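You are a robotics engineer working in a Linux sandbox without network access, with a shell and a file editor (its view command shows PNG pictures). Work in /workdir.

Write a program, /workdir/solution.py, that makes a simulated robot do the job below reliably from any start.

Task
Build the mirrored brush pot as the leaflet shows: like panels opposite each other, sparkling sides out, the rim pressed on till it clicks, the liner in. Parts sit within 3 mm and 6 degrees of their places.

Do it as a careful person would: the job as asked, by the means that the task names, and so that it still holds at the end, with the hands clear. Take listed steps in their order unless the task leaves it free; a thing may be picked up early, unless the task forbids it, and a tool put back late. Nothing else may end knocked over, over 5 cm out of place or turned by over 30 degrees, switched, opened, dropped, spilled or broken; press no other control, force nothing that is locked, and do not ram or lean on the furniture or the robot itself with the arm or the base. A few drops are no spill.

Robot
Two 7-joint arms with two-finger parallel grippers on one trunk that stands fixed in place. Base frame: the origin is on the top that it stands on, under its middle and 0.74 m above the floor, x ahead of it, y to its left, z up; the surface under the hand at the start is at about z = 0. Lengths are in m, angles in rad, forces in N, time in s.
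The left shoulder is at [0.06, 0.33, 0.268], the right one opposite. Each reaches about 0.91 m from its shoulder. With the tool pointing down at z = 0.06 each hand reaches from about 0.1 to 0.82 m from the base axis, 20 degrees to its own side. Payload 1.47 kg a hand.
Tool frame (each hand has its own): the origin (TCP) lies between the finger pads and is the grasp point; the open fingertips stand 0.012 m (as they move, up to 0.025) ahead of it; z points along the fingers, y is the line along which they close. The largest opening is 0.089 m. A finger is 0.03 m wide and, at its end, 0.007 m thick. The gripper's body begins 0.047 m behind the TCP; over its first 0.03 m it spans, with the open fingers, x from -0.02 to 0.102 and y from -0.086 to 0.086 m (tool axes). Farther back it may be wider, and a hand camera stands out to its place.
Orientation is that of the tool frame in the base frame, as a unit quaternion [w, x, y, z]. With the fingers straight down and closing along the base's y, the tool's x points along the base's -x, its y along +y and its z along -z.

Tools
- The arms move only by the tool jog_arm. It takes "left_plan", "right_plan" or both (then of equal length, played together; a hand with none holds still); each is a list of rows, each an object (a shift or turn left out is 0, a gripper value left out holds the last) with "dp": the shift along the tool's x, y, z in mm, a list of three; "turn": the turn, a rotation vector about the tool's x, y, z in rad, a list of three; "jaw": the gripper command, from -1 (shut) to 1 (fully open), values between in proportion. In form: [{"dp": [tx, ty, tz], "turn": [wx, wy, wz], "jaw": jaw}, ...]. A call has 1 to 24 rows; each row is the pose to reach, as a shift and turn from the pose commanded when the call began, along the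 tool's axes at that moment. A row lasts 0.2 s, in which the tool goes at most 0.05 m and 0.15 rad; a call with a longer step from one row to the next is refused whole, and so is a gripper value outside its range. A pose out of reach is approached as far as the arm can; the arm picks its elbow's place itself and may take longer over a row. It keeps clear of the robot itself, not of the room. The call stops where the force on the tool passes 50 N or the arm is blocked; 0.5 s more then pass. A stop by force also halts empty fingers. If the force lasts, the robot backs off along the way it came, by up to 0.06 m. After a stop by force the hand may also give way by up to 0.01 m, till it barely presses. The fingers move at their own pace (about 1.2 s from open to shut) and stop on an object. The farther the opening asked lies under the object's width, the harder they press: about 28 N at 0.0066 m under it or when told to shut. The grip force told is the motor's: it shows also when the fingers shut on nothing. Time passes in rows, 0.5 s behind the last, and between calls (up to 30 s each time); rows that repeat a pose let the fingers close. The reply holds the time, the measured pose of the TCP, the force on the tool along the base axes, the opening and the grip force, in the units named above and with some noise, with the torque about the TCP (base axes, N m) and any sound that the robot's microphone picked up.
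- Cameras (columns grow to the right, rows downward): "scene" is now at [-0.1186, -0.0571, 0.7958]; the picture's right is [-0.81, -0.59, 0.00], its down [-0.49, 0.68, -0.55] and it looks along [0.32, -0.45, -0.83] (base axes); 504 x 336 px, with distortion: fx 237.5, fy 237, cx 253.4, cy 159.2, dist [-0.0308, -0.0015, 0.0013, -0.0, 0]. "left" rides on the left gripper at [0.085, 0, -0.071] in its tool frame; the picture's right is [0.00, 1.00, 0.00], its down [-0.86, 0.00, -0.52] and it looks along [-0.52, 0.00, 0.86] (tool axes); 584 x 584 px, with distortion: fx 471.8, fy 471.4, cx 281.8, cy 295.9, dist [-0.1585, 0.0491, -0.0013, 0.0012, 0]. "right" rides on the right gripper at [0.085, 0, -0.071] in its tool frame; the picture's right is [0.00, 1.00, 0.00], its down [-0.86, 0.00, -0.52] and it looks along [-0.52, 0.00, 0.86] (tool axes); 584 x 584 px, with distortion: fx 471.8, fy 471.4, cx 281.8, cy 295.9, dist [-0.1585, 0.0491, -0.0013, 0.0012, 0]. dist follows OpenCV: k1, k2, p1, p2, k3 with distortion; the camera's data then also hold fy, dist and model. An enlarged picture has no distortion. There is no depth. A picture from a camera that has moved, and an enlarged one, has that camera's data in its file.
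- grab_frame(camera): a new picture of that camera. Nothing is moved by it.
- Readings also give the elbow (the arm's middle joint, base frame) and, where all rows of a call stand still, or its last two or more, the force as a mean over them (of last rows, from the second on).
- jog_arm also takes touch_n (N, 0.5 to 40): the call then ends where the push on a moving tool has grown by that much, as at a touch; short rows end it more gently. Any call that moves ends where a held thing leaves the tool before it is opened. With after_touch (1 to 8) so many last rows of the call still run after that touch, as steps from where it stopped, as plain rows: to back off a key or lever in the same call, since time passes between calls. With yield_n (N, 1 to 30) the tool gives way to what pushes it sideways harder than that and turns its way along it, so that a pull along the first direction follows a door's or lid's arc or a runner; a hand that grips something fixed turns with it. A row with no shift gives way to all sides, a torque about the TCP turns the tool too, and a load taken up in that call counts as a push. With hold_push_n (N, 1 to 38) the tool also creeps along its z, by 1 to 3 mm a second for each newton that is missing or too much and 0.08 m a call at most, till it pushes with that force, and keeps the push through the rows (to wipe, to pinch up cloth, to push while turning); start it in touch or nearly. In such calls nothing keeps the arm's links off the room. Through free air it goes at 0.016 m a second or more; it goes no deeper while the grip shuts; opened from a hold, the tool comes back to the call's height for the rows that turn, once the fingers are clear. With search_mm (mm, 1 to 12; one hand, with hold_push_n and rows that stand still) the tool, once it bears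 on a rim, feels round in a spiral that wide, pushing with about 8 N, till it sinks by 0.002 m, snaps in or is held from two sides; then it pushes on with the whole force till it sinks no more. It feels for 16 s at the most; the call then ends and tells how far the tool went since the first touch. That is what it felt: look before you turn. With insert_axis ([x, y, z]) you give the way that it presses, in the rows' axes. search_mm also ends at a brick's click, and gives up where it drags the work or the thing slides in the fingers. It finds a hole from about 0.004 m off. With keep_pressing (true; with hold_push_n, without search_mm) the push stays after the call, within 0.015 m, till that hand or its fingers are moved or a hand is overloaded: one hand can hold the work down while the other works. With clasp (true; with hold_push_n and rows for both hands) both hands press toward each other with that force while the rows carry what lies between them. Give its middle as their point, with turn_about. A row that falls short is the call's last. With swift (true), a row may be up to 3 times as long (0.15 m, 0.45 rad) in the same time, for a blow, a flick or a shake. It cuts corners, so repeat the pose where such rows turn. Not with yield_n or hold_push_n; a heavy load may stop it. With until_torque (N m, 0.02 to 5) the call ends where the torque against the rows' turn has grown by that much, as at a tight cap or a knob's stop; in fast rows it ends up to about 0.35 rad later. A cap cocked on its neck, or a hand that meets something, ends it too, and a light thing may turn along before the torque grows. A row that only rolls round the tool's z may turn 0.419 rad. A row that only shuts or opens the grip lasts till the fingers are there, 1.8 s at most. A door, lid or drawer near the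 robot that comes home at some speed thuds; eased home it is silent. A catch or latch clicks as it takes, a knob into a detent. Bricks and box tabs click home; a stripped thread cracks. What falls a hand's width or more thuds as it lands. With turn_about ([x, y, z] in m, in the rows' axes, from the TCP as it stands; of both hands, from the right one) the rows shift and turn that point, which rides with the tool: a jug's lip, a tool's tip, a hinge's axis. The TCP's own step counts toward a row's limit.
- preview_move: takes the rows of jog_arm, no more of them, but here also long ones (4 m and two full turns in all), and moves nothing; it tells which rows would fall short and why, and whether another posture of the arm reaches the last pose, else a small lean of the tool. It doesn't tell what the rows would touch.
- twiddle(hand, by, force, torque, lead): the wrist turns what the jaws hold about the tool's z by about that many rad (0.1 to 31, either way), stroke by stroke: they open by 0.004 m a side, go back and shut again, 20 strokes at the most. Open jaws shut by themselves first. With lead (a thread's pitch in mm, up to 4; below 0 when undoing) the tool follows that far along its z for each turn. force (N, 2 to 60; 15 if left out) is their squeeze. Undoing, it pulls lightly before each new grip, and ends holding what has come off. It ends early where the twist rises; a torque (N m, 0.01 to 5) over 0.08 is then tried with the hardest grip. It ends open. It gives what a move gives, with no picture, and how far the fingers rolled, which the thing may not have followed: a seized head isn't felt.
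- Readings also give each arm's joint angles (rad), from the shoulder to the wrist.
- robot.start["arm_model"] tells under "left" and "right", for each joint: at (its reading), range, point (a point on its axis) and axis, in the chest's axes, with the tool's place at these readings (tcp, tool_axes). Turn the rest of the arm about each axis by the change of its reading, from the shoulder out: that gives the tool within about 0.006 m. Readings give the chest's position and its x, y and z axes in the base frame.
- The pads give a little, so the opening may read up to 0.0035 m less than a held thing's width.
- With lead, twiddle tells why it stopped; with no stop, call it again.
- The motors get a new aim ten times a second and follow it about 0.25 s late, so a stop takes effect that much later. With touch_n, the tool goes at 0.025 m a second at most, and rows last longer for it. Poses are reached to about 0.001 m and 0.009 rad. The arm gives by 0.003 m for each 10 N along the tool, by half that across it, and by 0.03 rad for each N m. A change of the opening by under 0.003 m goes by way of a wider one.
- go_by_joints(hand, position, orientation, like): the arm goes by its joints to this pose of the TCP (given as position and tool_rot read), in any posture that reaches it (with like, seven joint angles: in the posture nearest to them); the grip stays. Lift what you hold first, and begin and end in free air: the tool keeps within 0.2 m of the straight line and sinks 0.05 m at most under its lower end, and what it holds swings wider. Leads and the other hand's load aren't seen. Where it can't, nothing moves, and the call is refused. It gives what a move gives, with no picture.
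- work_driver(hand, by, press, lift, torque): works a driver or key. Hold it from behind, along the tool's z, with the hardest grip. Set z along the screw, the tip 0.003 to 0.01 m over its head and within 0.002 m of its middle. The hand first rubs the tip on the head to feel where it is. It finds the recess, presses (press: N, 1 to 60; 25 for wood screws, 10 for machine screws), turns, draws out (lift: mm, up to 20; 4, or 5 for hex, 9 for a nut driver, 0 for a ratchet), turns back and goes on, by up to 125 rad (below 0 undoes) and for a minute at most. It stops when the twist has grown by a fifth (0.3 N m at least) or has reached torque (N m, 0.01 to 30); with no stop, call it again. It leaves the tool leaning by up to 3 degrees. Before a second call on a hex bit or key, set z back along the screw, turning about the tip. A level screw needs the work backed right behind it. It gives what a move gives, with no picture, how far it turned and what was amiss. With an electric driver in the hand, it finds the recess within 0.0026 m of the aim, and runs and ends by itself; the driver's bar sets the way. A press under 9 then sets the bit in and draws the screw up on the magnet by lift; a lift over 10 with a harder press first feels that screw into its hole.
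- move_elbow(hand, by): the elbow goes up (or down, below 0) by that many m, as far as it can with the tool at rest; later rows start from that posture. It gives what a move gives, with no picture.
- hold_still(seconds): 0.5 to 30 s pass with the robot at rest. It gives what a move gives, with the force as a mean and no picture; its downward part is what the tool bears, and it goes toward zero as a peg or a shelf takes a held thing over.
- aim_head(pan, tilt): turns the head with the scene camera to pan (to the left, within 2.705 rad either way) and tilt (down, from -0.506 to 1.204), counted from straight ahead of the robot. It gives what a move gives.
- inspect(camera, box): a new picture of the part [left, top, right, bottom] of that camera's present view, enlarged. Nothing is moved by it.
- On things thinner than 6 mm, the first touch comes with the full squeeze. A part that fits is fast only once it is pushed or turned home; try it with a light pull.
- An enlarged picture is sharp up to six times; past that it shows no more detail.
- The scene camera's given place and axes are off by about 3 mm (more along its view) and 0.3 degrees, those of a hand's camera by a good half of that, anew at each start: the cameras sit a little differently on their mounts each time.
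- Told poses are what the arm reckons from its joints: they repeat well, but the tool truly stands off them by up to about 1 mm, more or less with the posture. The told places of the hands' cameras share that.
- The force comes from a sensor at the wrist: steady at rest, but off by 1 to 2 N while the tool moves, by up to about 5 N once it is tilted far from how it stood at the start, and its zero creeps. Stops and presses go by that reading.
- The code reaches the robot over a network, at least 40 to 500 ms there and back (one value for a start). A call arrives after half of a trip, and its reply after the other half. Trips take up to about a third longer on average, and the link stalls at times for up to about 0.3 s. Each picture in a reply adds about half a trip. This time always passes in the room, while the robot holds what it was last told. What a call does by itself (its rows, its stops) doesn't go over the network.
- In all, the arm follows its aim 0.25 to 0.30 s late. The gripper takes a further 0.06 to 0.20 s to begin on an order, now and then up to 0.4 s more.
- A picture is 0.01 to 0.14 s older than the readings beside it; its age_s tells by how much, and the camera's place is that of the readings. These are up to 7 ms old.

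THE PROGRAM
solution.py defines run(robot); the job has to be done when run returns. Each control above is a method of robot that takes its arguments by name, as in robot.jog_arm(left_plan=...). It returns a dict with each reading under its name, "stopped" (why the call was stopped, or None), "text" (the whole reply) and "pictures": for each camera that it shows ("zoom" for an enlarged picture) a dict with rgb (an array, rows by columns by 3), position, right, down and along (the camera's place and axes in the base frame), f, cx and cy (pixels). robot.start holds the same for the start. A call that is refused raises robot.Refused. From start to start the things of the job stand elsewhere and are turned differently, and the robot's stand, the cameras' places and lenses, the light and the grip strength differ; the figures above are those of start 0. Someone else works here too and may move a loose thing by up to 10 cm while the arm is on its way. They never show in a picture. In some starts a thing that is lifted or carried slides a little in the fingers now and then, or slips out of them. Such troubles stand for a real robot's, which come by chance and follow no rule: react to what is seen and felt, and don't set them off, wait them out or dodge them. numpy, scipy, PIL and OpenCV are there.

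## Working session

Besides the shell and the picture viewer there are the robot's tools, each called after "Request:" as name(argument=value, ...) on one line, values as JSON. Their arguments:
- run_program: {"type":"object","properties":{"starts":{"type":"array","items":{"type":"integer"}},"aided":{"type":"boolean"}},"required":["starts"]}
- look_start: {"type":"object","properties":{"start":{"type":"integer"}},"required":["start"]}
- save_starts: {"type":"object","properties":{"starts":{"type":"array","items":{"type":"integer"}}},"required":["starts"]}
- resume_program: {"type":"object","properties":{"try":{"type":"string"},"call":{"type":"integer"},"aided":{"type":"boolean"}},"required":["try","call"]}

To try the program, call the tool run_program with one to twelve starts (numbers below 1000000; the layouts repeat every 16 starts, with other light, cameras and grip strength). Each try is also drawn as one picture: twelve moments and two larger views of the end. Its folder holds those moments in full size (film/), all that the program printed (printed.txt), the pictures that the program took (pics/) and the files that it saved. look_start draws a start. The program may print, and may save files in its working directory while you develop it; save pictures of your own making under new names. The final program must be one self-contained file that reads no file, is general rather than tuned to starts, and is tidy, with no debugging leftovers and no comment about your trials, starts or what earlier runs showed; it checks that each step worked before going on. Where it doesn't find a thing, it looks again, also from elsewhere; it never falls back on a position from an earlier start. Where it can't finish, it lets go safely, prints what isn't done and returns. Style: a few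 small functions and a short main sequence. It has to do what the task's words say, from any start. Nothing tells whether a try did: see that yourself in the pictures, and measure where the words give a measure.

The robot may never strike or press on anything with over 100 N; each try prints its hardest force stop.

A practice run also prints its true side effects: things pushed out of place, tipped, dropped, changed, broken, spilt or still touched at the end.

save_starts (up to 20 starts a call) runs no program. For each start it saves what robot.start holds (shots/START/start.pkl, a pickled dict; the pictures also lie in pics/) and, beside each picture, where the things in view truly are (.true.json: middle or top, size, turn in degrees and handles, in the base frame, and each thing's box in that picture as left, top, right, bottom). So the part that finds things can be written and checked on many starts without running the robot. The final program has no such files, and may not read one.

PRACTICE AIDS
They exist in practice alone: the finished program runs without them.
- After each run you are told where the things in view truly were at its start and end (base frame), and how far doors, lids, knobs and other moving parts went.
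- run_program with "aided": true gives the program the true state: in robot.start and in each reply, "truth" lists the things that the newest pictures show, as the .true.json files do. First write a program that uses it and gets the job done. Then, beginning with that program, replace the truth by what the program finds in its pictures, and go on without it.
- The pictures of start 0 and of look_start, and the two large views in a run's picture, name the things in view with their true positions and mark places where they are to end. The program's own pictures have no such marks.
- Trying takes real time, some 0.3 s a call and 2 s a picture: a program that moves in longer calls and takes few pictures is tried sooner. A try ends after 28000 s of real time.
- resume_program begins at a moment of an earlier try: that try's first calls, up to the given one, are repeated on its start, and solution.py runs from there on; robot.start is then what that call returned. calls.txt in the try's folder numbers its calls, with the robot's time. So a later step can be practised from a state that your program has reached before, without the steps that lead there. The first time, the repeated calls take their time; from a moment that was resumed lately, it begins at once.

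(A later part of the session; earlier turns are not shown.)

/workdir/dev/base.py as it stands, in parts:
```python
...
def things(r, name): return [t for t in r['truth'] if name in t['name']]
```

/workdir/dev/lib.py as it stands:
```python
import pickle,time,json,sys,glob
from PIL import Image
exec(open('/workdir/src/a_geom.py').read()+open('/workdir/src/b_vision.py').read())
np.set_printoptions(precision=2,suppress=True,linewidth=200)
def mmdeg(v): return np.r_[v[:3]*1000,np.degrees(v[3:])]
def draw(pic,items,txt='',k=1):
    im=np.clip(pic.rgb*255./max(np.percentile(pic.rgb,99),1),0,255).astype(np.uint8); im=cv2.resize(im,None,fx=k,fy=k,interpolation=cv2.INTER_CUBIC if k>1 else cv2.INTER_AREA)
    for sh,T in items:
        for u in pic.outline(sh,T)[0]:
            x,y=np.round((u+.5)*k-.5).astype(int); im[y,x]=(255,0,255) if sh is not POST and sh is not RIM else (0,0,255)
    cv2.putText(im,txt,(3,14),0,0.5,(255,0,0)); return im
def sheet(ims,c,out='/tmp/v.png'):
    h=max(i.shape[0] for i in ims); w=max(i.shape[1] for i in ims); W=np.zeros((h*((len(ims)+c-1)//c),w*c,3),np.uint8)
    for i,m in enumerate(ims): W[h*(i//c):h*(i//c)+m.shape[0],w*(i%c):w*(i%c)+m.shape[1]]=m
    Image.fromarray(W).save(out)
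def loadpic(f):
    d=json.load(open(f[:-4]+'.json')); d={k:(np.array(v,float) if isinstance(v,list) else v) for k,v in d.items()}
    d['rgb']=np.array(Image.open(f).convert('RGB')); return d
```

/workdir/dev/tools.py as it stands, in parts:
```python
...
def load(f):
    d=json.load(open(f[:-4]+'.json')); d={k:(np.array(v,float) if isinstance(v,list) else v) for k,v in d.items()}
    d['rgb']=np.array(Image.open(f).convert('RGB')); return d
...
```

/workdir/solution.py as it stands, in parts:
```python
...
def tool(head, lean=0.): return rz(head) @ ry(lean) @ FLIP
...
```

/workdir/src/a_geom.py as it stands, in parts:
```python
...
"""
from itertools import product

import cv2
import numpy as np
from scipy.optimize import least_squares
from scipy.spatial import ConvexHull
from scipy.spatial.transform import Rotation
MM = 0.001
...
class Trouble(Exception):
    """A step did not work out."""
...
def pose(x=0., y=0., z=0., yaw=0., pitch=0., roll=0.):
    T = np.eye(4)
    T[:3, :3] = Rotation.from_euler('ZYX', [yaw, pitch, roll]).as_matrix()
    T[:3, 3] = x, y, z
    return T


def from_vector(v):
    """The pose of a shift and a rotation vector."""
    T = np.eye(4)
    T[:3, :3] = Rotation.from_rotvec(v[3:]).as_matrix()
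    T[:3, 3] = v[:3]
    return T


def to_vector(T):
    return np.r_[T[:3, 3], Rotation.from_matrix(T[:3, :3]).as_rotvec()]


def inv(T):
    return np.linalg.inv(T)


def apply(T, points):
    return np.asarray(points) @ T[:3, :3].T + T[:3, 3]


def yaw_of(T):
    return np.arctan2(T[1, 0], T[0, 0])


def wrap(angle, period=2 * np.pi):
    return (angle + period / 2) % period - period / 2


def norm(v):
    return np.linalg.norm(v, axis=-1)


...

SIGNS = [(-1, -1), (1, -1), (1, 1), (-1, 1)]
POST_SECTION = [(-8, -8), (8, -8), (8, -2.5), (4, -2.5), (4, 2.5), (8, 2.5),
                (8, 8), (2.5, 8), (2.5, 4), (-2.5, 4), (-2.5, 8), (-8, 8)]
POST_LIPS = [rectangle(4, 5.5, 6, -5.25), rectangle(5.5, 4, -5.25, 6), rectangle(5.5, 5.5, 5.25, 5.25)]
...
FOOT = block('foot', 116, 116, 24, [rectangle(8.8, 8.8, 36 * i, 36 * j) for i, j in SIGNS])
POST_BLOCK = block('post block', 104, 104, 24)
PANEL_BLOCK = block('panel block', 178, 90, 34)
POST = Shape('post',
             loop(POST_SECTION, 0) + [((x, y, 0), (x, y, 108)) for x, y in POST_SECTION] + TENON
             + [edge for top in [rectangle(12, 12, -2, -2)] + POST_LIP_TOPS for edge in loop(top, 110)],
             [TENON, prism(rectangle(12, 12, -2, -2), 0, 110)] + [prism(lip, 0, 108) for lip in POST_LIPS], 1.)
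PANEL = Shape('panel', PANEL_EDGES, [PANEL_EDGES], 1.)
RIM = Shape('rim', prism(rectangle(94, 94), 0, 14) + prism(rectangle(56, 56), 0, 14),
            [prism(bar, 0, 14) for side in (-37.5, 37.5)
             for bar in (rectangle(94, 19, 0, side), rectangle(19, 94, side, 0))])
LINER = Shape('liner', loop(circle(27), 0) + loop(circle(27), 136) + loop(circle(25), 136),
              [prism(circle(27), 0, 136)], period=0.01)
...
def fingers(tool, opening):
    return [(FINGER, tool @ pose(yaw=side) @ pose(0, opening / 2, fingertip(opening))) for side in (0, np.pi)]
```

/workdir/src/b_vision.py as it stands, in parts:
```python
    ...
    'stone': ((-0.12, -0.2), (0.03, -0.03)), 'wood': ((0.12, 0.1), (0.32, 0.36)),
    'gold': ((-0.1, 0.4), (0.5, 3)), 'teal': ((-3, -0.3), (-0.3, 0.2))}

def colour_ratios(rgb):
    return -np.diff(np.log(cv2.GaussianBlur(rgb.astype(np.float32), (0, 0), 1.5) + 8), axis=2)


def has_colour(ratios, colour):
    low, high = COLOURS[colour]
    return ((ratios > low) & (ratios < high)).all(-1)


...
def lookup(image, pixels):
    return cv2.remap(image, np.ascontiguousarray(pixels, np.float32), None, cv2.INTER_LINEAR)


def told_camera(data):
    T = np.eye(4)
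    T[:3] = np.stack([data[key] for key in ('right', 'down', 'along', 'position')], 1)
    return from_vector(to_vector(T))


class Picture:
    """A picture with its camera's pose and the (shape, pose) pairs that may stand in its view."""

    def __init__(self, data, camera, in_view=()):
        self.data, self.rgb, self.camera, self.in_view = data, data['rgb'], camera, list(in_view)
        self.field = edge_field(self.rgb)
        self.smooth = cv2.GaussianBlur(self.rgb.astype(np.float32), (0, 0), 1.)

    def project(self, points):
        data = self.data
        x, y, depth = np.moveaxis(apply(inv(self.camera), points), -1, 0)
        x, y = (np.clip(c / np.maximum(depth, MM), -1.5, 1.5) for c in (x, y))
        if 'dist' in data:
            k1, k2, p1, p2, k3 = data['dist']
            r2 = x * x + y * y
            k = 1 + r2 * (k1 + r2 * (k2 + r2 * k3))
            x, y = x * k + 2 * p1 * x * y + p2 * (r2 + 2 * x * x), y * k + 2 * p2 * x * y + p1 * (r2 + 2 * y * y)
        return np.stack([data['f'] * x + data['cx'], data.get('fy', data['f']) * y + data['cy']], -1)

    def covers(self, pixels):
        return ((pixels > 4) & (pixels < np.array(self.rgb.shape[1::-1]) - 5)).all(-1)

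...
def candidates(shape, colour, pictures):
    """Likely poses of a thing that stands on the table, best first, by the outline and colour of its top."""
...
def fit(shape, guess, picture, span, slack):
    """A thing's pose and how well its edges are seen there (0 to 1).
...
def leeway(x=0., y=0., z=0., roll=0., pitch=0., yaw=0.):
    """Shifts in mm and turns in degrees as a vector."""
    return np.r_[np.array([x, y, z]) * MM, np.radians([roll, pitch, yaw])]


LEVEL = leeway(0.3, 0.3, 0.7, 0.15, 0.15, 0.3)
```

```bash
cd /workdir && python3 - <<'E'
import re
s=open('src/a_geom.py').read()
s=s.replace("from scipy.optimize import least_squares\n","from scipy.optimize import linear_sum_assignment\n")
s=s.replace("from itertools import product\n","from collections import namedtuple\nfrom copy import copy\nfrom itertools import product\n")
s=s.replace('''def yaw_of(T):''','''def raised(T, by):
    return pose(z=by) @ T


def yaw_of(T):''')
s=s.replace('''

SIGNS = [''','''

def joined(things):
    """One shape made of (shape, pose) pairs."""
    whole = copy(things[0][0])
    whole.points = np.vstack([apply(T, shape.points) for shape, T in things])
    whole.ways = np.vstack([shape.ways @ T[:3, :3].T for shape, T in things])
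    whole.solids = [planes @ inv(T) for shape, T in things for planes in shape.solids]
    whole.top = whole.points[:, 2].max()
    return whole


SIGNS = [''')
open('src/a_geom.py','w').write(s)
s=open('src/b_vision.py').read()
old=s[s.index("    def project(self, points):"):s.index("    def covers(")]
s=s.replace(old,'''    def project(self, points):
        return project(self.data, self.camera, points)

''')
s=s.replace('''class Picture:''','''def project(lens, camera, points):
    x, y, depth = np.moveaxis(apply(inv(camera), points), -1, 0)
    x, y = (np.clip(c / np.maximum(depth, MM), -1.5, 1.5) for c in (x, y))
    k1, k2, p1, p2, k3 = lens.get('dist', np.zeros(5))
    r2 = x * x + y * y
    k = 1 + r2 * (k1 + r2 * (k2 + r2 * k3))
    x, y = x * k + 2 * p1 * x * y + p2 * (r2 + 2 * x * x), y * k + 2 * p2 * x * y + p1 * (r2 + 2 * y * y)
    return np.stack([lens['f'] * x + lens['cx'], lens.get('fy', lens['f']) * y + lens['cy']], -1)


class Picture:''')
open('src/b_vision.py','w').write(s)
E
cat > dev/t5.py <<'E'
exec(open('/workdir/dev/lib.py').read())
def tl(d):
    M=np.eye(4); M[:3,:3]=d['R']; M[:3,3]=d['p']; return M
SLOTS=[pose(.047*i,.026*j,.010) for i,j in SIGNS]
ims=[]
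for s in range(16,28):
    D=pickle.load(open(f'/workdir/runs/011_start{s}/data.pkl','rb'))
    T={t['name']:t for d in D for t in d['truth']}
    G=pose(*T['panel block']['centre'][:2],0,np.radians(T['panel block']['yaw']))
    o=[]
    for d in D[7:9]:
        p=Picture(d['pic'],told_camera(d['pic']),fingers(tl(d),.089)+[(PANEL,G@S) for S in SLOTS])
        F,sc=fit(PANEL_BLOCK,G,p,leeway(12,12,7,yaw=5),LEVEL)
        o.append('|%.2f'%sc)
        grey=np.median(colour_ratios(D[1]['pic']['rgb']),(0,1))
        for S in SLOTS:
            x,z=np.meshgrid(np.arange(-24,24,.5),np.arange(55,95,.5))
            P=apply(F@S,np.stack([x,0*x,z],-1)*MM)
            patch=lookup(p.rgb,p.project(P))
            g=np.log(patch.astype(np.float32).mean(2)+8)
            tex=np.abs(cv2.GaussianBlur(g,(0,0),1.2)-cv2.GaussianBlur(g,(0,0),4))
            col=np.median(colour_ratios(patch),(0,1))-grey
            o.append('%4.1f (%.2f %.2f)'%(np.median(tex)*1000,*col)); ims.append(patch)
    print(s,' '.join(o))
sheet(ims,16)
E
python3 dev/t5.py
```

```text
16 |0.76  5.4 (-0.06 -0.09)  6.0 (-0.04 -0.08)  6.4 (-0.05 -0.09)  5.7 (-0.05 -0.09) |0.86 26.4 (-0.02 -0.02) 33.6 (0.20 0.63) 38.3 (0.33 1.30) 40.9 (0.16 0.16)
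17 |0.89  3.6 (-0.09 -0.13)  5.7 (-0.06 -0.12)  3.0 (-0.08 -0.13)  2.8 (-0.08 -0.14) |0.82 27.0 (-0.03 -0.03) 35.1 (0.21 0.69) 40.2 (0.37 0.94) 39.7 (0.18 0.14)
18 |0.94  3.7 (-0.08 -0.10)  5.4 (-0.05 -0.09)  4.0 (-0.07 -0.10)  2.5 (-0.07 -0.10) |0.84 24.7 (-0.00 0.01) 36.2 (0.23 0.86) 34.6 (0.36 1.00) 39.4 (0.17 0.17)
19 |0.86  3.5 (-0.05 -0.09)  3.8 (-0.03 -0.08)  3.5 (-0.05 -0.10)  3.0 (-0.05 -0.09) |0.85 26.2 (-0.03 -0.04) 30.9 (0.18 0.63) 37.6 (0.32 0.95) 32.6 (0.13 0.11)
20 |0.91  5.9 (-0.12 -0.14) 10.9 (-0.03 -0.08)  6.9 (-0.07 -0.12)  4.0 (-0.11 -0.15) |0.79 23.9 (-0.04 -0.06) 38.8 (0.20 0.81) 33.1 (0.32 0.96) 29.6 (0.08 0.02)
21 |0.90  5.5 (-0.07 -0.08)  7.2 (-0.05 -0.08)  4.9 (-0.05 -0.09)  4.3 (-0.05 -0.09) |0.75 26.4 (0.00 0.00) 31.8 (0.23 0.70) 40.1 (0.43 0.96) 30.6 (0.12 0.08)
22 |0.90  5.8 (-0.09 -0.10)  7.5 (-0.06 -0.11)  6.2 (-0.07 -0.11)  5.0 (-0.07 -0.11) |0.76 21.8 (-0.02 -0.02) 32.4 (0.24 0.87) 30.7 (0.35 0.99) 35.0 (0.13 0.10)
23 |0.86  9.0 (-0.01 -0.06)  9.6 (-0.01 -0.06) 10.4 (-0.02 -0.07)  9.1 (-0.02 -0.07) |0.88 26.8 (-0.02 -0.03) 28.7 (0.19 0.50) 32.3 (0.38 1.04) 34.5 (0.18 0.19)
24 |0.93  3.4 (-0.06 -0.08)  4.2 (-0.04 -0.08)  3.3 (-0.04 -0.08)  2.8 (-0.04 -0.08) |0.83 25.7 (-0.01 -0.01) 33.0 (0.22 0.64) 40.7 (0.39 1.00) 41.4 (0.18 0.18)
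25 |0.78  5.3 (-0.09 -0.11)  8.2 (-0.07 -0.11)  5.4 (-0.07 -0.11)  4.3 (-0.07 -0.11) |0.77 27.1 (-0.01 -0.02) 31.9 (0.21 0.64) 38.8 (0.39 1.02) 46.7 (0.21 0.21)
26 |0.88  5.5 (-0.09 -0.11)  5.6 (-0.07 -0.10)  5.5 (-0.07 -0.11)  4.5 (-0.08 -0.11) |0.81 26.4 (-0.02 -0.02) 33.7 (0.21 0.61) 36.6 (0.39 1.02) 38.7 (0.19 0.23)
27 |0.75  3.0 (-0.05 -0.09)  3.3 (-0.05 -0.10)  3.2 (-0.05 -0.09)  3.1 (-0.05 -0.10) |0.85 22.5 (-0.00 -0.02) 24.1 (0.19 0.54) 32.7 (0.38 1.00) 39.3 (0.16 0.14)
```

View /tmp/v.png

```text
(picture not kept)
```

```bash
cd /workdir && ls src dev && sed -n 1,20p src/a_geom.py && grep -n "def project\|def joined\|def raised" src/*.py
```

```text
dev:
base.py
e1.py
e2.py
e3.py
e4.py
lib.py
sheet.py
t1.py
t2.py
t3.py
t4.py
t5.py
tools.py

src:
a_geom.py
b_vision.py
"""Builds the mirrored brush pot with the right arm, guided by its hand camera, touch and sound.

Poses are 4x4 matrices in the base frame. A thing's frame lies in the middle of the face it stands on.
"""
from collections import namedtuple
from copy import copy
from itertools import product

import cv2
import numpy as np
from scipy.optimize import linear_sum_assignment
from scipy.spatial import ConvexHull
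from scipy.spatial.transform import Rotation

MM = 0.001
QUARTER = np.pi / 2


class Trouble(Exception):
    """A step did not work out."""
src/a_geom.py:52:def raised(T, by):
src/a_geom.py:119:def joined(things):
src/b_vision.py:43:def project(lens, camera, points):
src/b_vision.py:61:    def project(self, points):
```

```bash
cd /workdir && cat > src/c_arm.py <<'E'


# ---------------------------------------------------------------- the arm

FLIP = pose(roll=np.pi)
WIDE_OPEN = 0.089
TRAVEL_HEIGHT = 0.32
HAND = np.array([(0, 0, -0.247), (0, 0, -0.15), (0, -0.02, -0.06), (0, 0.02, -0.06), (0.07, 0, -0.08)])
HAND_RADII = np.array([0.065, 0.045, 0.045, 0.045, 0.04])  # wrist, body, knuckles and camera as balls
COLUMN_RADIUS = 0.065


def downward(x=0., y=0., z=0., heading=0., lean=0.):
    """A pose of the tool with the fingers down, the camera toward heading and the wrist leaning that way."""
    return pose(x, y, z, heading, lean) @ FLIP


class Arm:
    def __init__(self, robot, hand):
        self.robot, self.hand = robot, hand
        self.base = pose(0.06, 0.33 if hand == 'left' else -0.33)
        self.sounds = []
        self.read(robot.start)
        self.lens = robot.grab_frame(camera=hand)['pictures'][hand]
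        self.mount, self.mount_error = inv(self.tool) @ told_camera(self.lens), np.eye(4)

    def read(self, reply):
        self.tool = pose(*reply[self.hand + '_position'])
        self.tool[:3, :3] = Rotation.from_quat(np.roll(reply[self.hand + '_tool_rot'], -1)).as_matrix()
        self.opening, self.twist = reply[self.hand + '_opening'], -reply[self.hand + '_joint angles'][6]
        self.sounds += re.findall(r'\w+', str(reply.get('heard', '')))

    def polar(self, T):
        """A tool pose as bearing, radius and height from the arm's column, and the tool's twist, lean and roll."""
        T = inv(self.base) @ T @ FLIP
        bearing = np.arctan2(T[1, 3], T[0, 3])
        heading, lean, roll = Rotation.from_matrix(T[:3, :3]).as_euler('ZYX')
        return np.array([bearing, norm(T[:2, 3]), T[2, 3], wrap(heading - bearing), lean, roll])

    def from_polar(self, bearing, radius, height, twist=0., lean=0., roll=0.):
        return self.base @ pose(yaw=bearing) @ pose(radius, 0, height, twist, lean, roll) @ FLIP

    def ease(self, T):
        """How well a tool pose suits the arm: the reach to spare in m, less for a leaning, twisted or far hand."""
        radii = norm(apply(inv(self.base) @ T, HAND)[:, :2])
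        shoulder = apply(inv(T) @ self.base, (0, 0, 0.268))
        fold = np.hypot(norm(shoulder[:2]) - 0.076, shoulder[2] + 0.247) - 0.104
        spare = min(0.03, 1.5 * fold, *(radii - HAND_RADII - COLUMN_RADIUS))
        return (spare + 3 * min(spare - 0.005, 0) - 0.02 * np.arccos(min(-T[2, 2], 1))
                - 0.15 * max(abs(self.polar(T)[3]) - 2.6, 0) ** 2 - 0.05 * max(radii.max() - 0.35, 0))

    def jog(self, path, opening=None, **options):
        """Leads the tool through the poses. Tells whether it got there without a touch."""
        jaw = {} if opening is None else {'jaw': 2 * opening / WIDE_OPEN - 1}
        for first in range(0, len(path), 24):
            steps = [to_vector(inv(self.tool) @ T) for T in path[first:first + 24]]
            rows = [dict(dp=list(step[:3] / MM), turn=list(step[3:]), **jaw) for step in steps]
            reply = self.robot.jog_arm(**{self.hand + '_plan': rows}, **options)
            self.read(reply)
            if 'as much as was asked' in (reply['stopped'] or ''):
                return False
            if reply['stopped']:
                raise Trouble(reply['stopped'])
        return True

    def move(self, T, stride=0.04, **options):
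        """Goes straight to a pose."""
        whole = to_vector(inv(self.tool) @ T)
        count = min(24, int(max(norm(whole[:3]) / stride, norm(whole[3:]) / 0.12)) + 1)
        return self.jog([self.tool @ from_vector(whole * (k + 1) / count) for k in range(count)], **options)

    def travel(self, T, opening=None, height=TRAVEL_HEIGHT):
        """Goes to a pose over the top of everything, round the arm's column."""
        def climb(place):
            aloft = np.r_[place[:2], max(place[2], height), place[3:]]
            return [place, aloft, np.r_[place[0], np.clip(place[1], 0.22, 0.32), aloft[2:]]]
        start, path = self.polar(self.tool), []
        start[3] = self.twist + wrap(start[3] - self.twist)
        stations = climb(start) + climb(self.polar(T))[::-1]
        for a, b in zip(stations, stations[1:]):
            d = b - a
            count = max(norm(d[:3] * (0.32, 1, 1)) / 0.04, norm([d[0] + d[3], d[4], d[5]]) / 0.11)
            path += [self.from_polar(*place) for place in np.linspace(a, b, int(np.ceil(count)) + 1)]
        self.jog(path, opening)

    def grip(self, opening):
        self.jog([self.tool], opening)

    def look(self, points=None, in_view=()):
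        """A picture from the hand camera, enlarged to the points if there are any."""
        if points is None:
            data = self.robot.grab_frame(camera=self.hand)['pictures'][self.hand]
        else:
            pixels, size = project(self.lens, self.tool @ self.mount, points), np.array(self.lens['rgb'].shape[1::-1])
            half = min(np.ptp(pixels, axis=0).max() / 2 + 24, size.min() / 2)
            middle = np.clip((pixels.min(0) + pixels.max(0)) / 2, half, size - half)
            box = [int(v) for v in np.r_[middle - half, middle + half]]
            data = self.robot.inspect(camera=self.hand, box=box)['pictures']['zoom']
        return Picture(data, told_camera(data) @ self.mount_error, fingers(self.tool, self.opening) + list(in_view))
E
cat > src/d_bench.py <<'E'


# ---------------------------------------------------------------- the parts

def turned(T, count):
    return [pose(yaw=2 * np.pi * k / count) @ T for k in range(count)]


def grips(count, *places):
    """Tool poses in a part's frame, upright and leaning, in count turns about the part."""
    return [grip for place in places for lean in (0, 0.18, 0.35) for grip in turned(downward(*place, 0, lean), count)]


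# stand: what it waits in; spots: its places on the foot; depth: how far it goes in; width: where it is gripped
Kind = namedtuple('Kind', 'name shape stand spots depth grips width')
SIDES = turned(pose(0, -0.036, 0.024), 4)
POSTS = Kind('post', POST, POST_BLOCK, turned(pose(-0.036, -0.036, 0.024), 4), 0.011, grips(4, (0, 0, 0.106)), 0.016)
MIRRORS = Kind('mirror panel', PANEL, PANEL_BLOCK, SIDES[0::2], 0.121, grips(2, (0, 0, 0.1)), 0.004)
GLITTERS = MIRRORS._replace(name='glitter panel', spots=SIDES[1::2])
RIMS = Kind('rim', RIM, RIM, turned(pose(z=0.134), 4), 0.011, grips(4, (0, -0.0375, 0.027), (0, 0.0375, 0.027)), 0.019)
LINERS = Kind('liner', LINER, LINER, turned(pose(z=0.024), 4), 0.124, grips(12, (0, 0, 0.136)), 0.054)
POST_SOCKETS = [pose(0.029 * i, 0.029 * j, 0.024) for i, j in SIGNS]
PANEL_SLOTS = [pose(0.047 * i, 0.026 * j, 0.01) for i, j in SIGNS]
STANDS = {FOOT: 'stone', PANEL_BLOCK: 'wood', POST_BLOCK: 'wood', RIM: 'gold', LINER: 'teal'}
SEEN = 0.55


# ---------------------------------------------------------------- finding things

class Bench:
    """Where the things stand, and which parts are in the blocks and on the foot."""

    def __init__(self, arm):
        self.arm, self.where, self.grey = arm, {}, None
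        self.parts = {FOOT: [], POST_BLOCK: [], PANEL_BLOCK: [], RIM: [(RIMS, pose())], LINER: [(LINERS, pose())]}

    def contents(self, stand):
        return [(kind.shape, T) for kind, T in self.parts[stand] if kind.shape is not stand]

    def things(self, without=None):
        return [(shape, self.where[stand] @ T) for stand in self.where if stand is not without
                for shape, T in [(stand, pose())] + self.contents(stand)]

    def view(self, T, distance):
        """Brings the camera to look at the origin of T down its z."""
        cameras = [T @ camera for camera in turned(downward(z=distance), 12)]
        self.arm.travel(max((camera @ inv(self.arm.mount) for camera in cameras), key=self.arm.ease), WIDE_OPEN)

    def locate(self, stand, held=()):
        """Measures a thing anew from where the hand is. Gives the picture, or None if the thing is not there."""
        shape, guess = joined([(stand, pose())] + self.contents(stand)), self.where[stand]
        picture = self.arm.look(apply(guess, shape.points), self.things(without=stand) + list(held))
        if stand is not FOOT:
            shape = stand
            picture.in_view += [(part, guess @ T) for part, T in self.contents(stand)]
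        self.where[stand], score = fit(shape, guess, picture, leeway(12, 12, 5, yaw=5), LEVEL)
        if score < SEEN:
            del self.where[stand]
            raise Trouble('the %s is not where it was' % stand.name)
        return picture

    def confirm(self, stand, guess):
        if all(norm(guess[:2, 3] - T[:2, 3]) > 0.07 for T in self.where.values()):
            self.where[stand] = guess
            self.view(raised(guess, stand.top), 0.36 - stand.top)
            with suppress(Trouble):
                self.locate(stand)

    def survey(self, wanted):
        """Looks over the table for the wanted things, from other places again if some are not found."""
        for radius, height, shift in (0.3, 0.42, 0), (0.36, 0.48, -0.35), (0.25, 0.4, 0.35):
            if all(stand in self.where for stand in wanted):
                return
            pictures = []
            for bearing in np.radians([-80, -35, 10, 55]):
                self.arm.travel(self.arm.from_polar(bearing + shift, radius, height, 0, -0.45), WIDE_OPEN)
                pictures.append(self.arm.look())
            self.grey = np.median([colour_ratios(picture.rgb) for picture in pictures], (0, 1, 2))
            for stand in (stand for stand in wanted if stand not in self.where):
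                for score, guess in candidates(stand, STANDS[stand], pictures):
                    if score > 0.6 and stand not in self.where:
                        self.confirm(stand, guess)
        for stand in set(wanted) - set(self.where):
            raise Trouble('the %s was not found' % stand.name)

    def calibrate(self):
        """Finds how the camera truly sits on the hand, from three views of the foot."""
        arm, turns, places = self.arm, [], []
        bearing, radius = arm.polar(self.where[FOOT] @ FLIP)[:2]
        for twist in 1.7, 0, -1.7:
            arm.travel(arm.from_polar(bearing, max(radius, 0.17), 0.22, twist), height=0.22)
            turns.append(np.c_[-self.locate(FOOT).camera[:3, :3], np.eye(3)[:, :2]])
            places.append(self.where[FOOT][:3, 3])
        arm.mount_error = pose(*np.linalg.lstsq(np.vstack(turns), np.hstack(places), rcond=None)[0][:3])

    def count_posts(self):
        """Notes which sockets of the block hold a post, and which way its grooves face."""
        self.parts[POST_BLOCK] = [(POSTS, socket) for socket in POST_SOCKETS]
        self.view(self.where[POST_BLOCK], 0.31)
        self.locate(POST_BLOCK)
        block, found = self.where[POST_BLOCK], []
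        for socket in POST_SOCKETS:
            picture = self.arm.look(apply(block @ socket, POST.points[POST.points[:, 2] > 0.1]))
            ways = [socket @ turn for turn in turned(pose(), 4)]
            scores = [fit(POST, block @ way, picture, leeway(2, 2, yaw=3), LEVEL)[1] for way in ways]
            if max(scores) > SEEN:
                found.append((POSTS, ways[np.argmax(scores)]))
        self.parts[POST_BLOCK] = found

    def count_panels(self):
        """Notes which slots of the block hold which panel, and which of its sides sparkles."""
        self.parts[PANEL_BLOCK] = [(MIRRORS, slot) for slot in PANEL_SLOTS]
        sides, found = [], []
        for turn in turned(pose(), 2):
            self.view(self.where[PANEL_BLOCK] @ turn @ pose(z=0.075, roll=0.5), 0.33)
            picture = self.locate(PANEL_BLOCK)
            sides.append([(*sparkle(picture, self.where[PANEL_BLOCK] @ slot @ turn), slot @ turn)
                          for slot in PANEL_SLOTS])
        for both in zip(*sides):
            (plain, _, _), (grain, tint, T) = sorted(both, key=lambda side: side[0])
            if grain > max(0.015, 1.5 * plain):
                found.append((GLITTERS if has_colour(tint - self.grey, 'gold') else MIRRORS, T))
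        self.parts[PANEL_BLOCK] = found


def sparkle(picture, panel):
    """How speckled the upper half of a panel looks, and its colour."""
    x, z = np.meshgrid(np.arange(-24, 24, 0.5), np.arange(55, 95, 0.5))
    patch = lookup(picture.rgb, picture.project(apply(panel, np.stack([x, 0 * x, z], -1) * MM)))
    light = np.log(patch.mean(2) + 8)
    grain = cv2.GaussianBlur(light, (0, 0), 1.2) - cv2.GaussianBlur(light, (0, 0), 4)
    return np.median(np.abs(grain)), np.median(colour_ratios(patch), (0, 1))
E
cat > src/e_job.py <<'E'


# ---------------------------------------------------------------- handling the parts

def stock(bench, kind):
    return [T for other, T in bench.parts[kind.stand] if other is kind]


def choose(bench, kind):
    """Which part to take next, by which grip, and to which spot, so that the arm can reach the others too."""
    ease, stand, foot = bench.arm.ease, bench.where[kind.stand], bench.where[FOOT]
    parts = stock(bench, kind)
    spots = [spot for spot in kind.spots if not any(spot is T for _, T in bench.parts[FOOT])]
    taking = np.array([[ease(stand @ part @ grip) for grip in kind.grips] for part in parts])
    setting = np.array([[ease(foot @ spot @ grip) for grip in kind.grips] for spot in spots])
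    both = taking[:, None] + setting
    pairs = zip(*linear_sum_assignment(both.max(2), maximize=True))
    i, j = max(pairs, key=lambda pair: bench.arm.polar(foot @ spots[pair[1]] @ FLIP)[1])
    return parts[i], kind.grips[both[i, j].argmax()], spots[j]


def take_hold(bench, kind, stand, grasp):
    """Grips a part. The grasp is the tool's pose in the frame of the thing that the part stands in."""
    arm = bench.arm
    arm.travel(raised(bench.where[stand] @ grasp, 0.07), kind.width + 0.018)
    bench.locate(stand)
    grasp = on_table(bench.where[stand]) @ grasp
    arm.move(raised(grasp, 0.055))
    if not arm.move(grasp, touch_n=5):
        raise Trouble('the fingers met something on the way to the ' + kind.name)
    arm.move(grasp)
    arm.grip(0)
    if abs(arm.opening - kind.width) > 2.5 * MM:
        raise Trouble('the fingers missed the ' + kind.name)


def on_table(T):
    return pose(*T[:2, 3], 0, yaw_of(T))


def measure_held(arm, shape, held):
    """The pose of the held part in the tool's frame."""
    load = joined([(shape, held)])
    picture = arm.look(apply(arm.tool, load.points))
    T, score = fit(load, arm.tool, picture, leeway(2, 0, 6, pitch=3), leeway(1, 0.3, 1, 0.3, 1, 0.3))
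    if score < 0.3:
        raise Trouble('the %s is not seen in the fingers' % shape.name)
    return inv(arm.tool) @ T @ held


def insert(bench, kind, held, spot):
    """Lines the held part up over its spot and lowers it until it sits."""
    arm = bench.arm
    short = 0.011 if kind is LINERS else 0
    arm.travel(raised(bench.where[FOOT] @ spot @ inv(held), kind.depth + 0.02))
    for _ in range(4):
        held = measure_held(arm, kind.shape, held)
        bench.locate(FOOT, [(kind.shape, arm.tool @ held)])
        seat = on_table(bench.where[FOOT]) @ spot @ inv(held)
        for height in 0.008, 0.004:
            arm.move(raised(seat, kind.depth + height))
        if arm.move(raised(seat, max(kind.depth - 0.02, -0.004)), 0.002, touch_n=7):
            arm.move(raised(seat, short - 0.004), 0.005, touch_n=7)
        if arm.tool[2, 3] - seat[2, 3] < short + 0.003:
            return
        arm.move(raised(seat, kind.depth + 0.015), 0.01)
    raise Trouble('the %s does not go in' % kind.name)


def let_go(arm):
    arm.grip(min(arm.opening + 0.015, WIDE_OPEN))
    arm.move(raised(arm.tool, 0.07), 0.015)


def check_seated(bench, kind, spot):
    bench.locate(FOOT, [(kind.shape, bench.where[FOOT] @ spot)])
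    place = bench.where[FOOT] @ spot
    picture = bench.arm.look(apply(place, kind.shape.points), bench.things())
    T, score = fit(kind.shape, place, picture, leeway(1, 1, 6), leeway(1, 1, 1, 0.5, 0.5, 2))
    if score < 0.3 or norm(T[:3, 3] - place[:3, 3]) > 3 * MM:
        print('the %s does not sit in its place' % kind.name)


def make_room(bench):
    """Tows the foot by a post away from the arm's column, if it is too near for the hand to get all round it."""
    arm, foot = bench.arm, on_table(bench.where[FOOT])
    outward = foot[:3, 3] - arm.base[:3, 3]
    if norm(outward) > 0.17:
        return
    way = max(((foot @ turn)[:3, 0] for turn in turned(pose(), 4)), key=lambda axis: axis @ outward)
    grasp = max((spot @ grip for _, spot in bench.parts[FOOT] for grip in POSTS.grips
                 if abs((foot @ spot @ grip)[:3, 1] @ way) > 0.9), key=lambda grasp: arm.ease(foot @ grasp))
    take_hold(bench, POSTS, FOOT, grasp)
    length = min((0.18 - norm(outward)) * norm(outward) / (way @ outward), 0.04)
    arm.move(pose(*way * (length + 0.005)) @ arm.tool, 0.003, touch_n=10)
    arm.move(pose(*way * -0.002) @ arm.tool)
    arm.move(raised(arm.tool, -0.004), 0.002, touch_n=7)
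    let_go(arm)
    bench.where[FOOT] = pose(*way * length) @ foot
    bench.locate(FOOT)


def add(bench, kind):
    """Fetches one part and sets it on the foot."""
    arm = bench.arm
    bench.survey([FOOT, kind.stand])
    if not stock(bench, kind):
        bench.count_posts() if kind is POSTS else bench.count_panels()
    if not stock(bench, kind):
        raise Trouble('no %s was found' % kind.name)
    part, grip, spot = choose(bench, kind)
    take_hold(bench, kind, kind.stand, part @ grip)
    bench.parts[kind.stand] = [entry for entry in bench.parts[kind.stand] if entry[1] is not part]
    bench.where.pop(kind.shape, None)
    arm.move(raised(arm.tool, 0.03), 0.006)
    insert(bench, kind, inv(grip), spot)
    let_go(arm)
    check_seated(bench, kind, spot)
    bench.parts[FOOT].append((kind, spot))


def run(robot):
    left = Arm(robot, 'left')
    left.move(raised(left.tool, 0.38 - left.tool[2, 3]))
    left.move(pose(*((0.36, 0.2, 0.38) - left.tool[:3, 3])) @ left.tool)
    bench = Bench(Arm(robot, 'right'))
    bench.survey(list(STANDS))
    bench.calibrate()
    for number, kind in enumerate([POSTS] * 4 + [MIRRORS] * 2 + [GLITTERS] * 2 + [RIMS, LINERS]):
        for attempt in range(2):
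            try:
                add(bench, kind)
                break
            except Trouble as trouble:
                print('trouble', number, trouble)
                if attempt or bench.arm.gripping or 'left the tool' in str(trouble):
                    return aftermath(bench)
                let_go(bench.arm)
        if number == 0:
            make_room(bench)
E
sed -i 's/^from collections import namedtuple/import re\nfrom collections import namedtuple\nfrom contextlib import suppress/' src/a_geom.py
sed -i "s/'gold': ((-0.1, 0.4), (0.5, 3))/'gold': ((-0.1, 0.37), (0.6, 3))/" src/b_vision.py
cat > dev/trace.py <<'E'


# ================================================================ DEV TRACE
import pickle as _pk, sys as _sys, time as _time, traceback as _tb
np.set_printoptions(precision=1, suppress=True, linewidth=250)
_LOG = open('log.txt', 'w'); _FITS = []; _S = dict(n=0, truth=[], all={})
def _log(*a): print(*a, file=_LOG, flush=True)
_print = print
def _md(v): return np.r_[v[:3] * 1000, np.degrees(v[3:])]
def _who():
    f = _sys._getframe(2); o = []
    while f and len(o) < 3:
        n = f.f_code.co_name
        if not n.startswith(('_', '<')) and n not in ('jog', 'look', 'fit', 'call'): o.append(n)
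        f = f.f_back
    return '<'.join(o[:2])
class _Robot:
    def __init__(s, r): s._r = r; s.start = r.start; s.Refused = r.Refused; s._see(r.start)
    def _see(s, r):
        _S['truth'] = r.get('truth') or []
        for t in _S['truth']:
            if t['name'] in ('stone pot foot', 'post block', 'panel block', 'square pot rim', 'teal pot liner'):
                o = _S['all'].get(t['name'])
                if o and (norm(np.subtract(o['centre'], t['centre'])) > 0.003) and t['centre'][2] < 0.07:
                    _log('   ## TRUTH moved', t['name'], o['centre'], o['yaw'], '->', t['centre'], t['yaw'], t['tilt'])
                _S['all'][t['name']] = t
    def __getattr__(s, name):
        fn = getattr(s._r, name)
        def call(**kw):
            r = fn(**kw); _S['n'] += 1
            if r.get('pictures'):
                s._see(r)
                for p in r['pictures'].values(): p['n'] = _S['n']; p['truth'] = _S['truth']
            elif 'right_position' in r:
                ex = ' '.join('%s=%s' % (k[:22], str(v)[:150]) for k, v in r.items() if k == 'heard' or 'reach' in k or not k.startswith(('left', 'right', 'chest', 'head', 'text', 'pictures', 'truth', 'stop', 'clock')))
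                _log(_S['n'], 't%.0f' % r['clock'], _who(), np.array(r['right_position']) * 1000, 'F', np.array(r['right_force']), 'o%.1f g%.0f q7 %.2f' % (r['right_opening'] * 1000, r['right_gripper_force'], r['right_joint angles'][6]), (r['stopped'] or '')[11:72], ex)
            return r
        return call
_NAMES = {'foot': 'foot', 'post block': 'post block', 'panel block': 'panel block', 'post': 'grooved', 'panel': 'r panel', 'rim': 'rim', 'liner': 'liner'}
_fit = fit
def fit(shape, guess, picture, span, slack):
    t0 = _time.process_time(); T, score = _fit(shape, guess, picture, span, slack)
    first, inner = getattr(shape, '_things', [(shape, np.eye(4))])[0]
    mid = np.array([0, 0, {'post': .055, 'rim': .009}.get(first.name, first.top / 2)]); P = T @ inner; c = apply(P, mid); err = ''
    ts = [t for t in picture.data.get('truth', []) if _NAMES.get(first.name, '?') in t['name']]
    if ts:
        t = min(ts, key=lambda t: norm(t['centre'] - c)); err = 'ERR %s yaw %.1f tilt %s/%.1f' % ((c - t['centre']) * 1000, np.degrees(wrap(yaw_of(P) - np.radians(t['yaw']), 2 * np.pi if first.name in ('post', 'panel') else first.period)), t['tilt'], np.degrees(np.arccos(min(P[2, 2], 1))))
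    _log('   fit#%d pic%s' % (len(_FITS), picture.data.get('n')), _who(), shape.name, '%.2f' % score, _md(to_vector(inv(guess) @ T)), err, '%.1fs' % (_time.process_time() - t0))
    flat = lambda things: [(s.name, M) for s, M in things]
    _FITS.append(dict(who=_who(), shape=flat(getattr(shape, '_things', [(shape, np.eye(4))])), guess=guess, data={k: v for k, v in picture.data.items() if k != 'rgb'}, camera=picture.camera, in_view=flat(picture.in_view), span=span, slack=slack, T=T, score=score))
    return T, score
_joined = joined
def joined(things):
    w = _joined(things); w._things = [(s2, T @ T2) for s, T in things for s2, T2 in getattr(s, '_things', [(s, np.eye(4))])]; return w
def print(*a, **k):
    _print(*a, **k)
    if 'file' not in k: _print('>>>>', *a, file=_LOG, flush=True)
def aftermath(bench):
    arm = bench.arm; arm.look()
    for b in np.radians([-70, -20, 45]):
        arm.travel(arm.from_polar(b, 0.3, 0.42, 0, -0.45)); arm.look()
        for t in _S['truth']:
            if t['tilt'] > 5 and 'leaflet' not in t['name']: print('  odd', t['name'], t['centre'], t['yaw'], t['tilt'])
_read = Arm.read
def _read2(s, r): _read(s, r); s.gripping = r[s.hand + '_gripper_force'] > 5 and s.opening > 0.002
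Arm.read = _read2
_run = run
def run(robot):
    try: _run(_Robot(robot))
    except Exception: print(_tb.format_exc()[-700:])
    finally: _pk.dump(_FITS, open('fits.pkl', 'wb'))
E
cat > mk.sh <<'E'
#!/bin/bash
# mk.sh [dev files...]: build solution.py
cd /workdir; cat src/[a-z]_*.py "$@" > solution.py; python3 -c "import ast;ast.parse(open('solution.py').read())" && python3 -c "import solution" && wc -l solution.py; rm -rf __pycache__
E
chmod +x mk.sh; ./mk.sh dev/trace.py
```

```text
798 solution.py
```

Request:
run_program(starts=[13], aided=true)

```text
start 13: the program ran to its end; ended at 106 s after 48 calls; force stops 0; side effects: none; picture: runs/012_start13/film.png
truly, at the start (base frame, m): stone pot foot middle [0.255, -0.458, 0.012], turned -9.0 degrees; grooved post middle [0.254, -0.273, 0.079], turned -179.0 degrees; crushed mirror panel middle [0.277, -0.602, 0.064], turned -93.0 degrees; grooved post middle [0.255, -0.331, 0.079], turned -179.0 degrees; glitter panel middle [0.269, -0.695, 0.064], turned -93.0 degrees; grooved post middle [0.312, -0.272, 0.079], turned -179.0 degrees; crushed mirror panel middle [0.329, -0.604, 0.064], turned -93.0 degrees; grooved post middle [0.313, -0.33, 0.079], turned -179.0 degrees; glitter panel middle [0.321, -0.698, 0.064], turned -93.0 degrees; teal pot liner middle [0.201, -0.739, 0.068], turned -173.0 degrees; square pot rim middle [0.084, -0.16, 0.009], turned -151.0 degrees; braced canvas middle [0.27, -0.005, 0.008], turned 0.0 degrees; short frame moulding middle [0.275, 0.117, 0.011], turned -180.0 degrees; post block middle [0.284, -0.301, 0.012], turned -89.0 degrees; short frame moulding middle [0.275, 0.195, 0.011], turned -180.0 degrees; panel block middle [0.299,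 -0.65, 0.017], turned -93.0 degrees
truly, at the end (base frame, m): stone pot foot middle [0.255, -0.458, 0.012], turned -9.0 degrees; grooved post middle [0.254, -0.273, 0.079], turned -179.0 degrees; crushed mirror panel middle [0.277, -0.602, 0.064], turned -93.0 degrees; grooved post middle [0.255, -0.331, 0.079], turned -179.0 degrees; glitter panel middle [0.269, -0.695, 0.064], turned -93.0 degrees; grooved post middle [0.312, -0.272, 0.079], turned -179.0 degrees; crushed mirror panel middle [0.329, -0.604, 0.064], turned -93.0 degrees; grooved post middle [0.313, -0.33, 0.079], turned -179.0 degrees; glitter panel middle [0.321, -0.698, 0.064], turned -93.0 degrees; teal pot liner middle [0.201, -0.739, 0.068], turned -173.0 degrees; panel block middle [0.299, -0.65, 0.017], turned -93.0 degrees; short frame moulding middle [0.275, 0.195, 0.011], turned -180.0 degrees; short frame moulding middle [0.275, 0.117, 0.011], turned -180.0 degrees; picture frame leaflet middle [0.569, 0.42, 0.133], turned -90.0 degrees; braced canvas middle [0.27, -0.005, 0.008], turned 0.0 degrees; brush pot leaflet middle [0.507, -0.464, 0.133], turned -100.0 degrees
Traceback (most recent call last):
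  File "solution.py", line 796, in run
    try: _run(_Robot(robot))
         ~~~~^^^^^^^^^^^^^^^
  File "solution.py", line 714, in run
    bench.survey(list(STANDS))
    ~~~~~~~~~~~~^^^^^^^^^^^^^^
  File "solution.py", line 539, in survey
    raise Trouble('the %s was not found' % stand.name)
<run_path>.Trouble: the liner was not found
```

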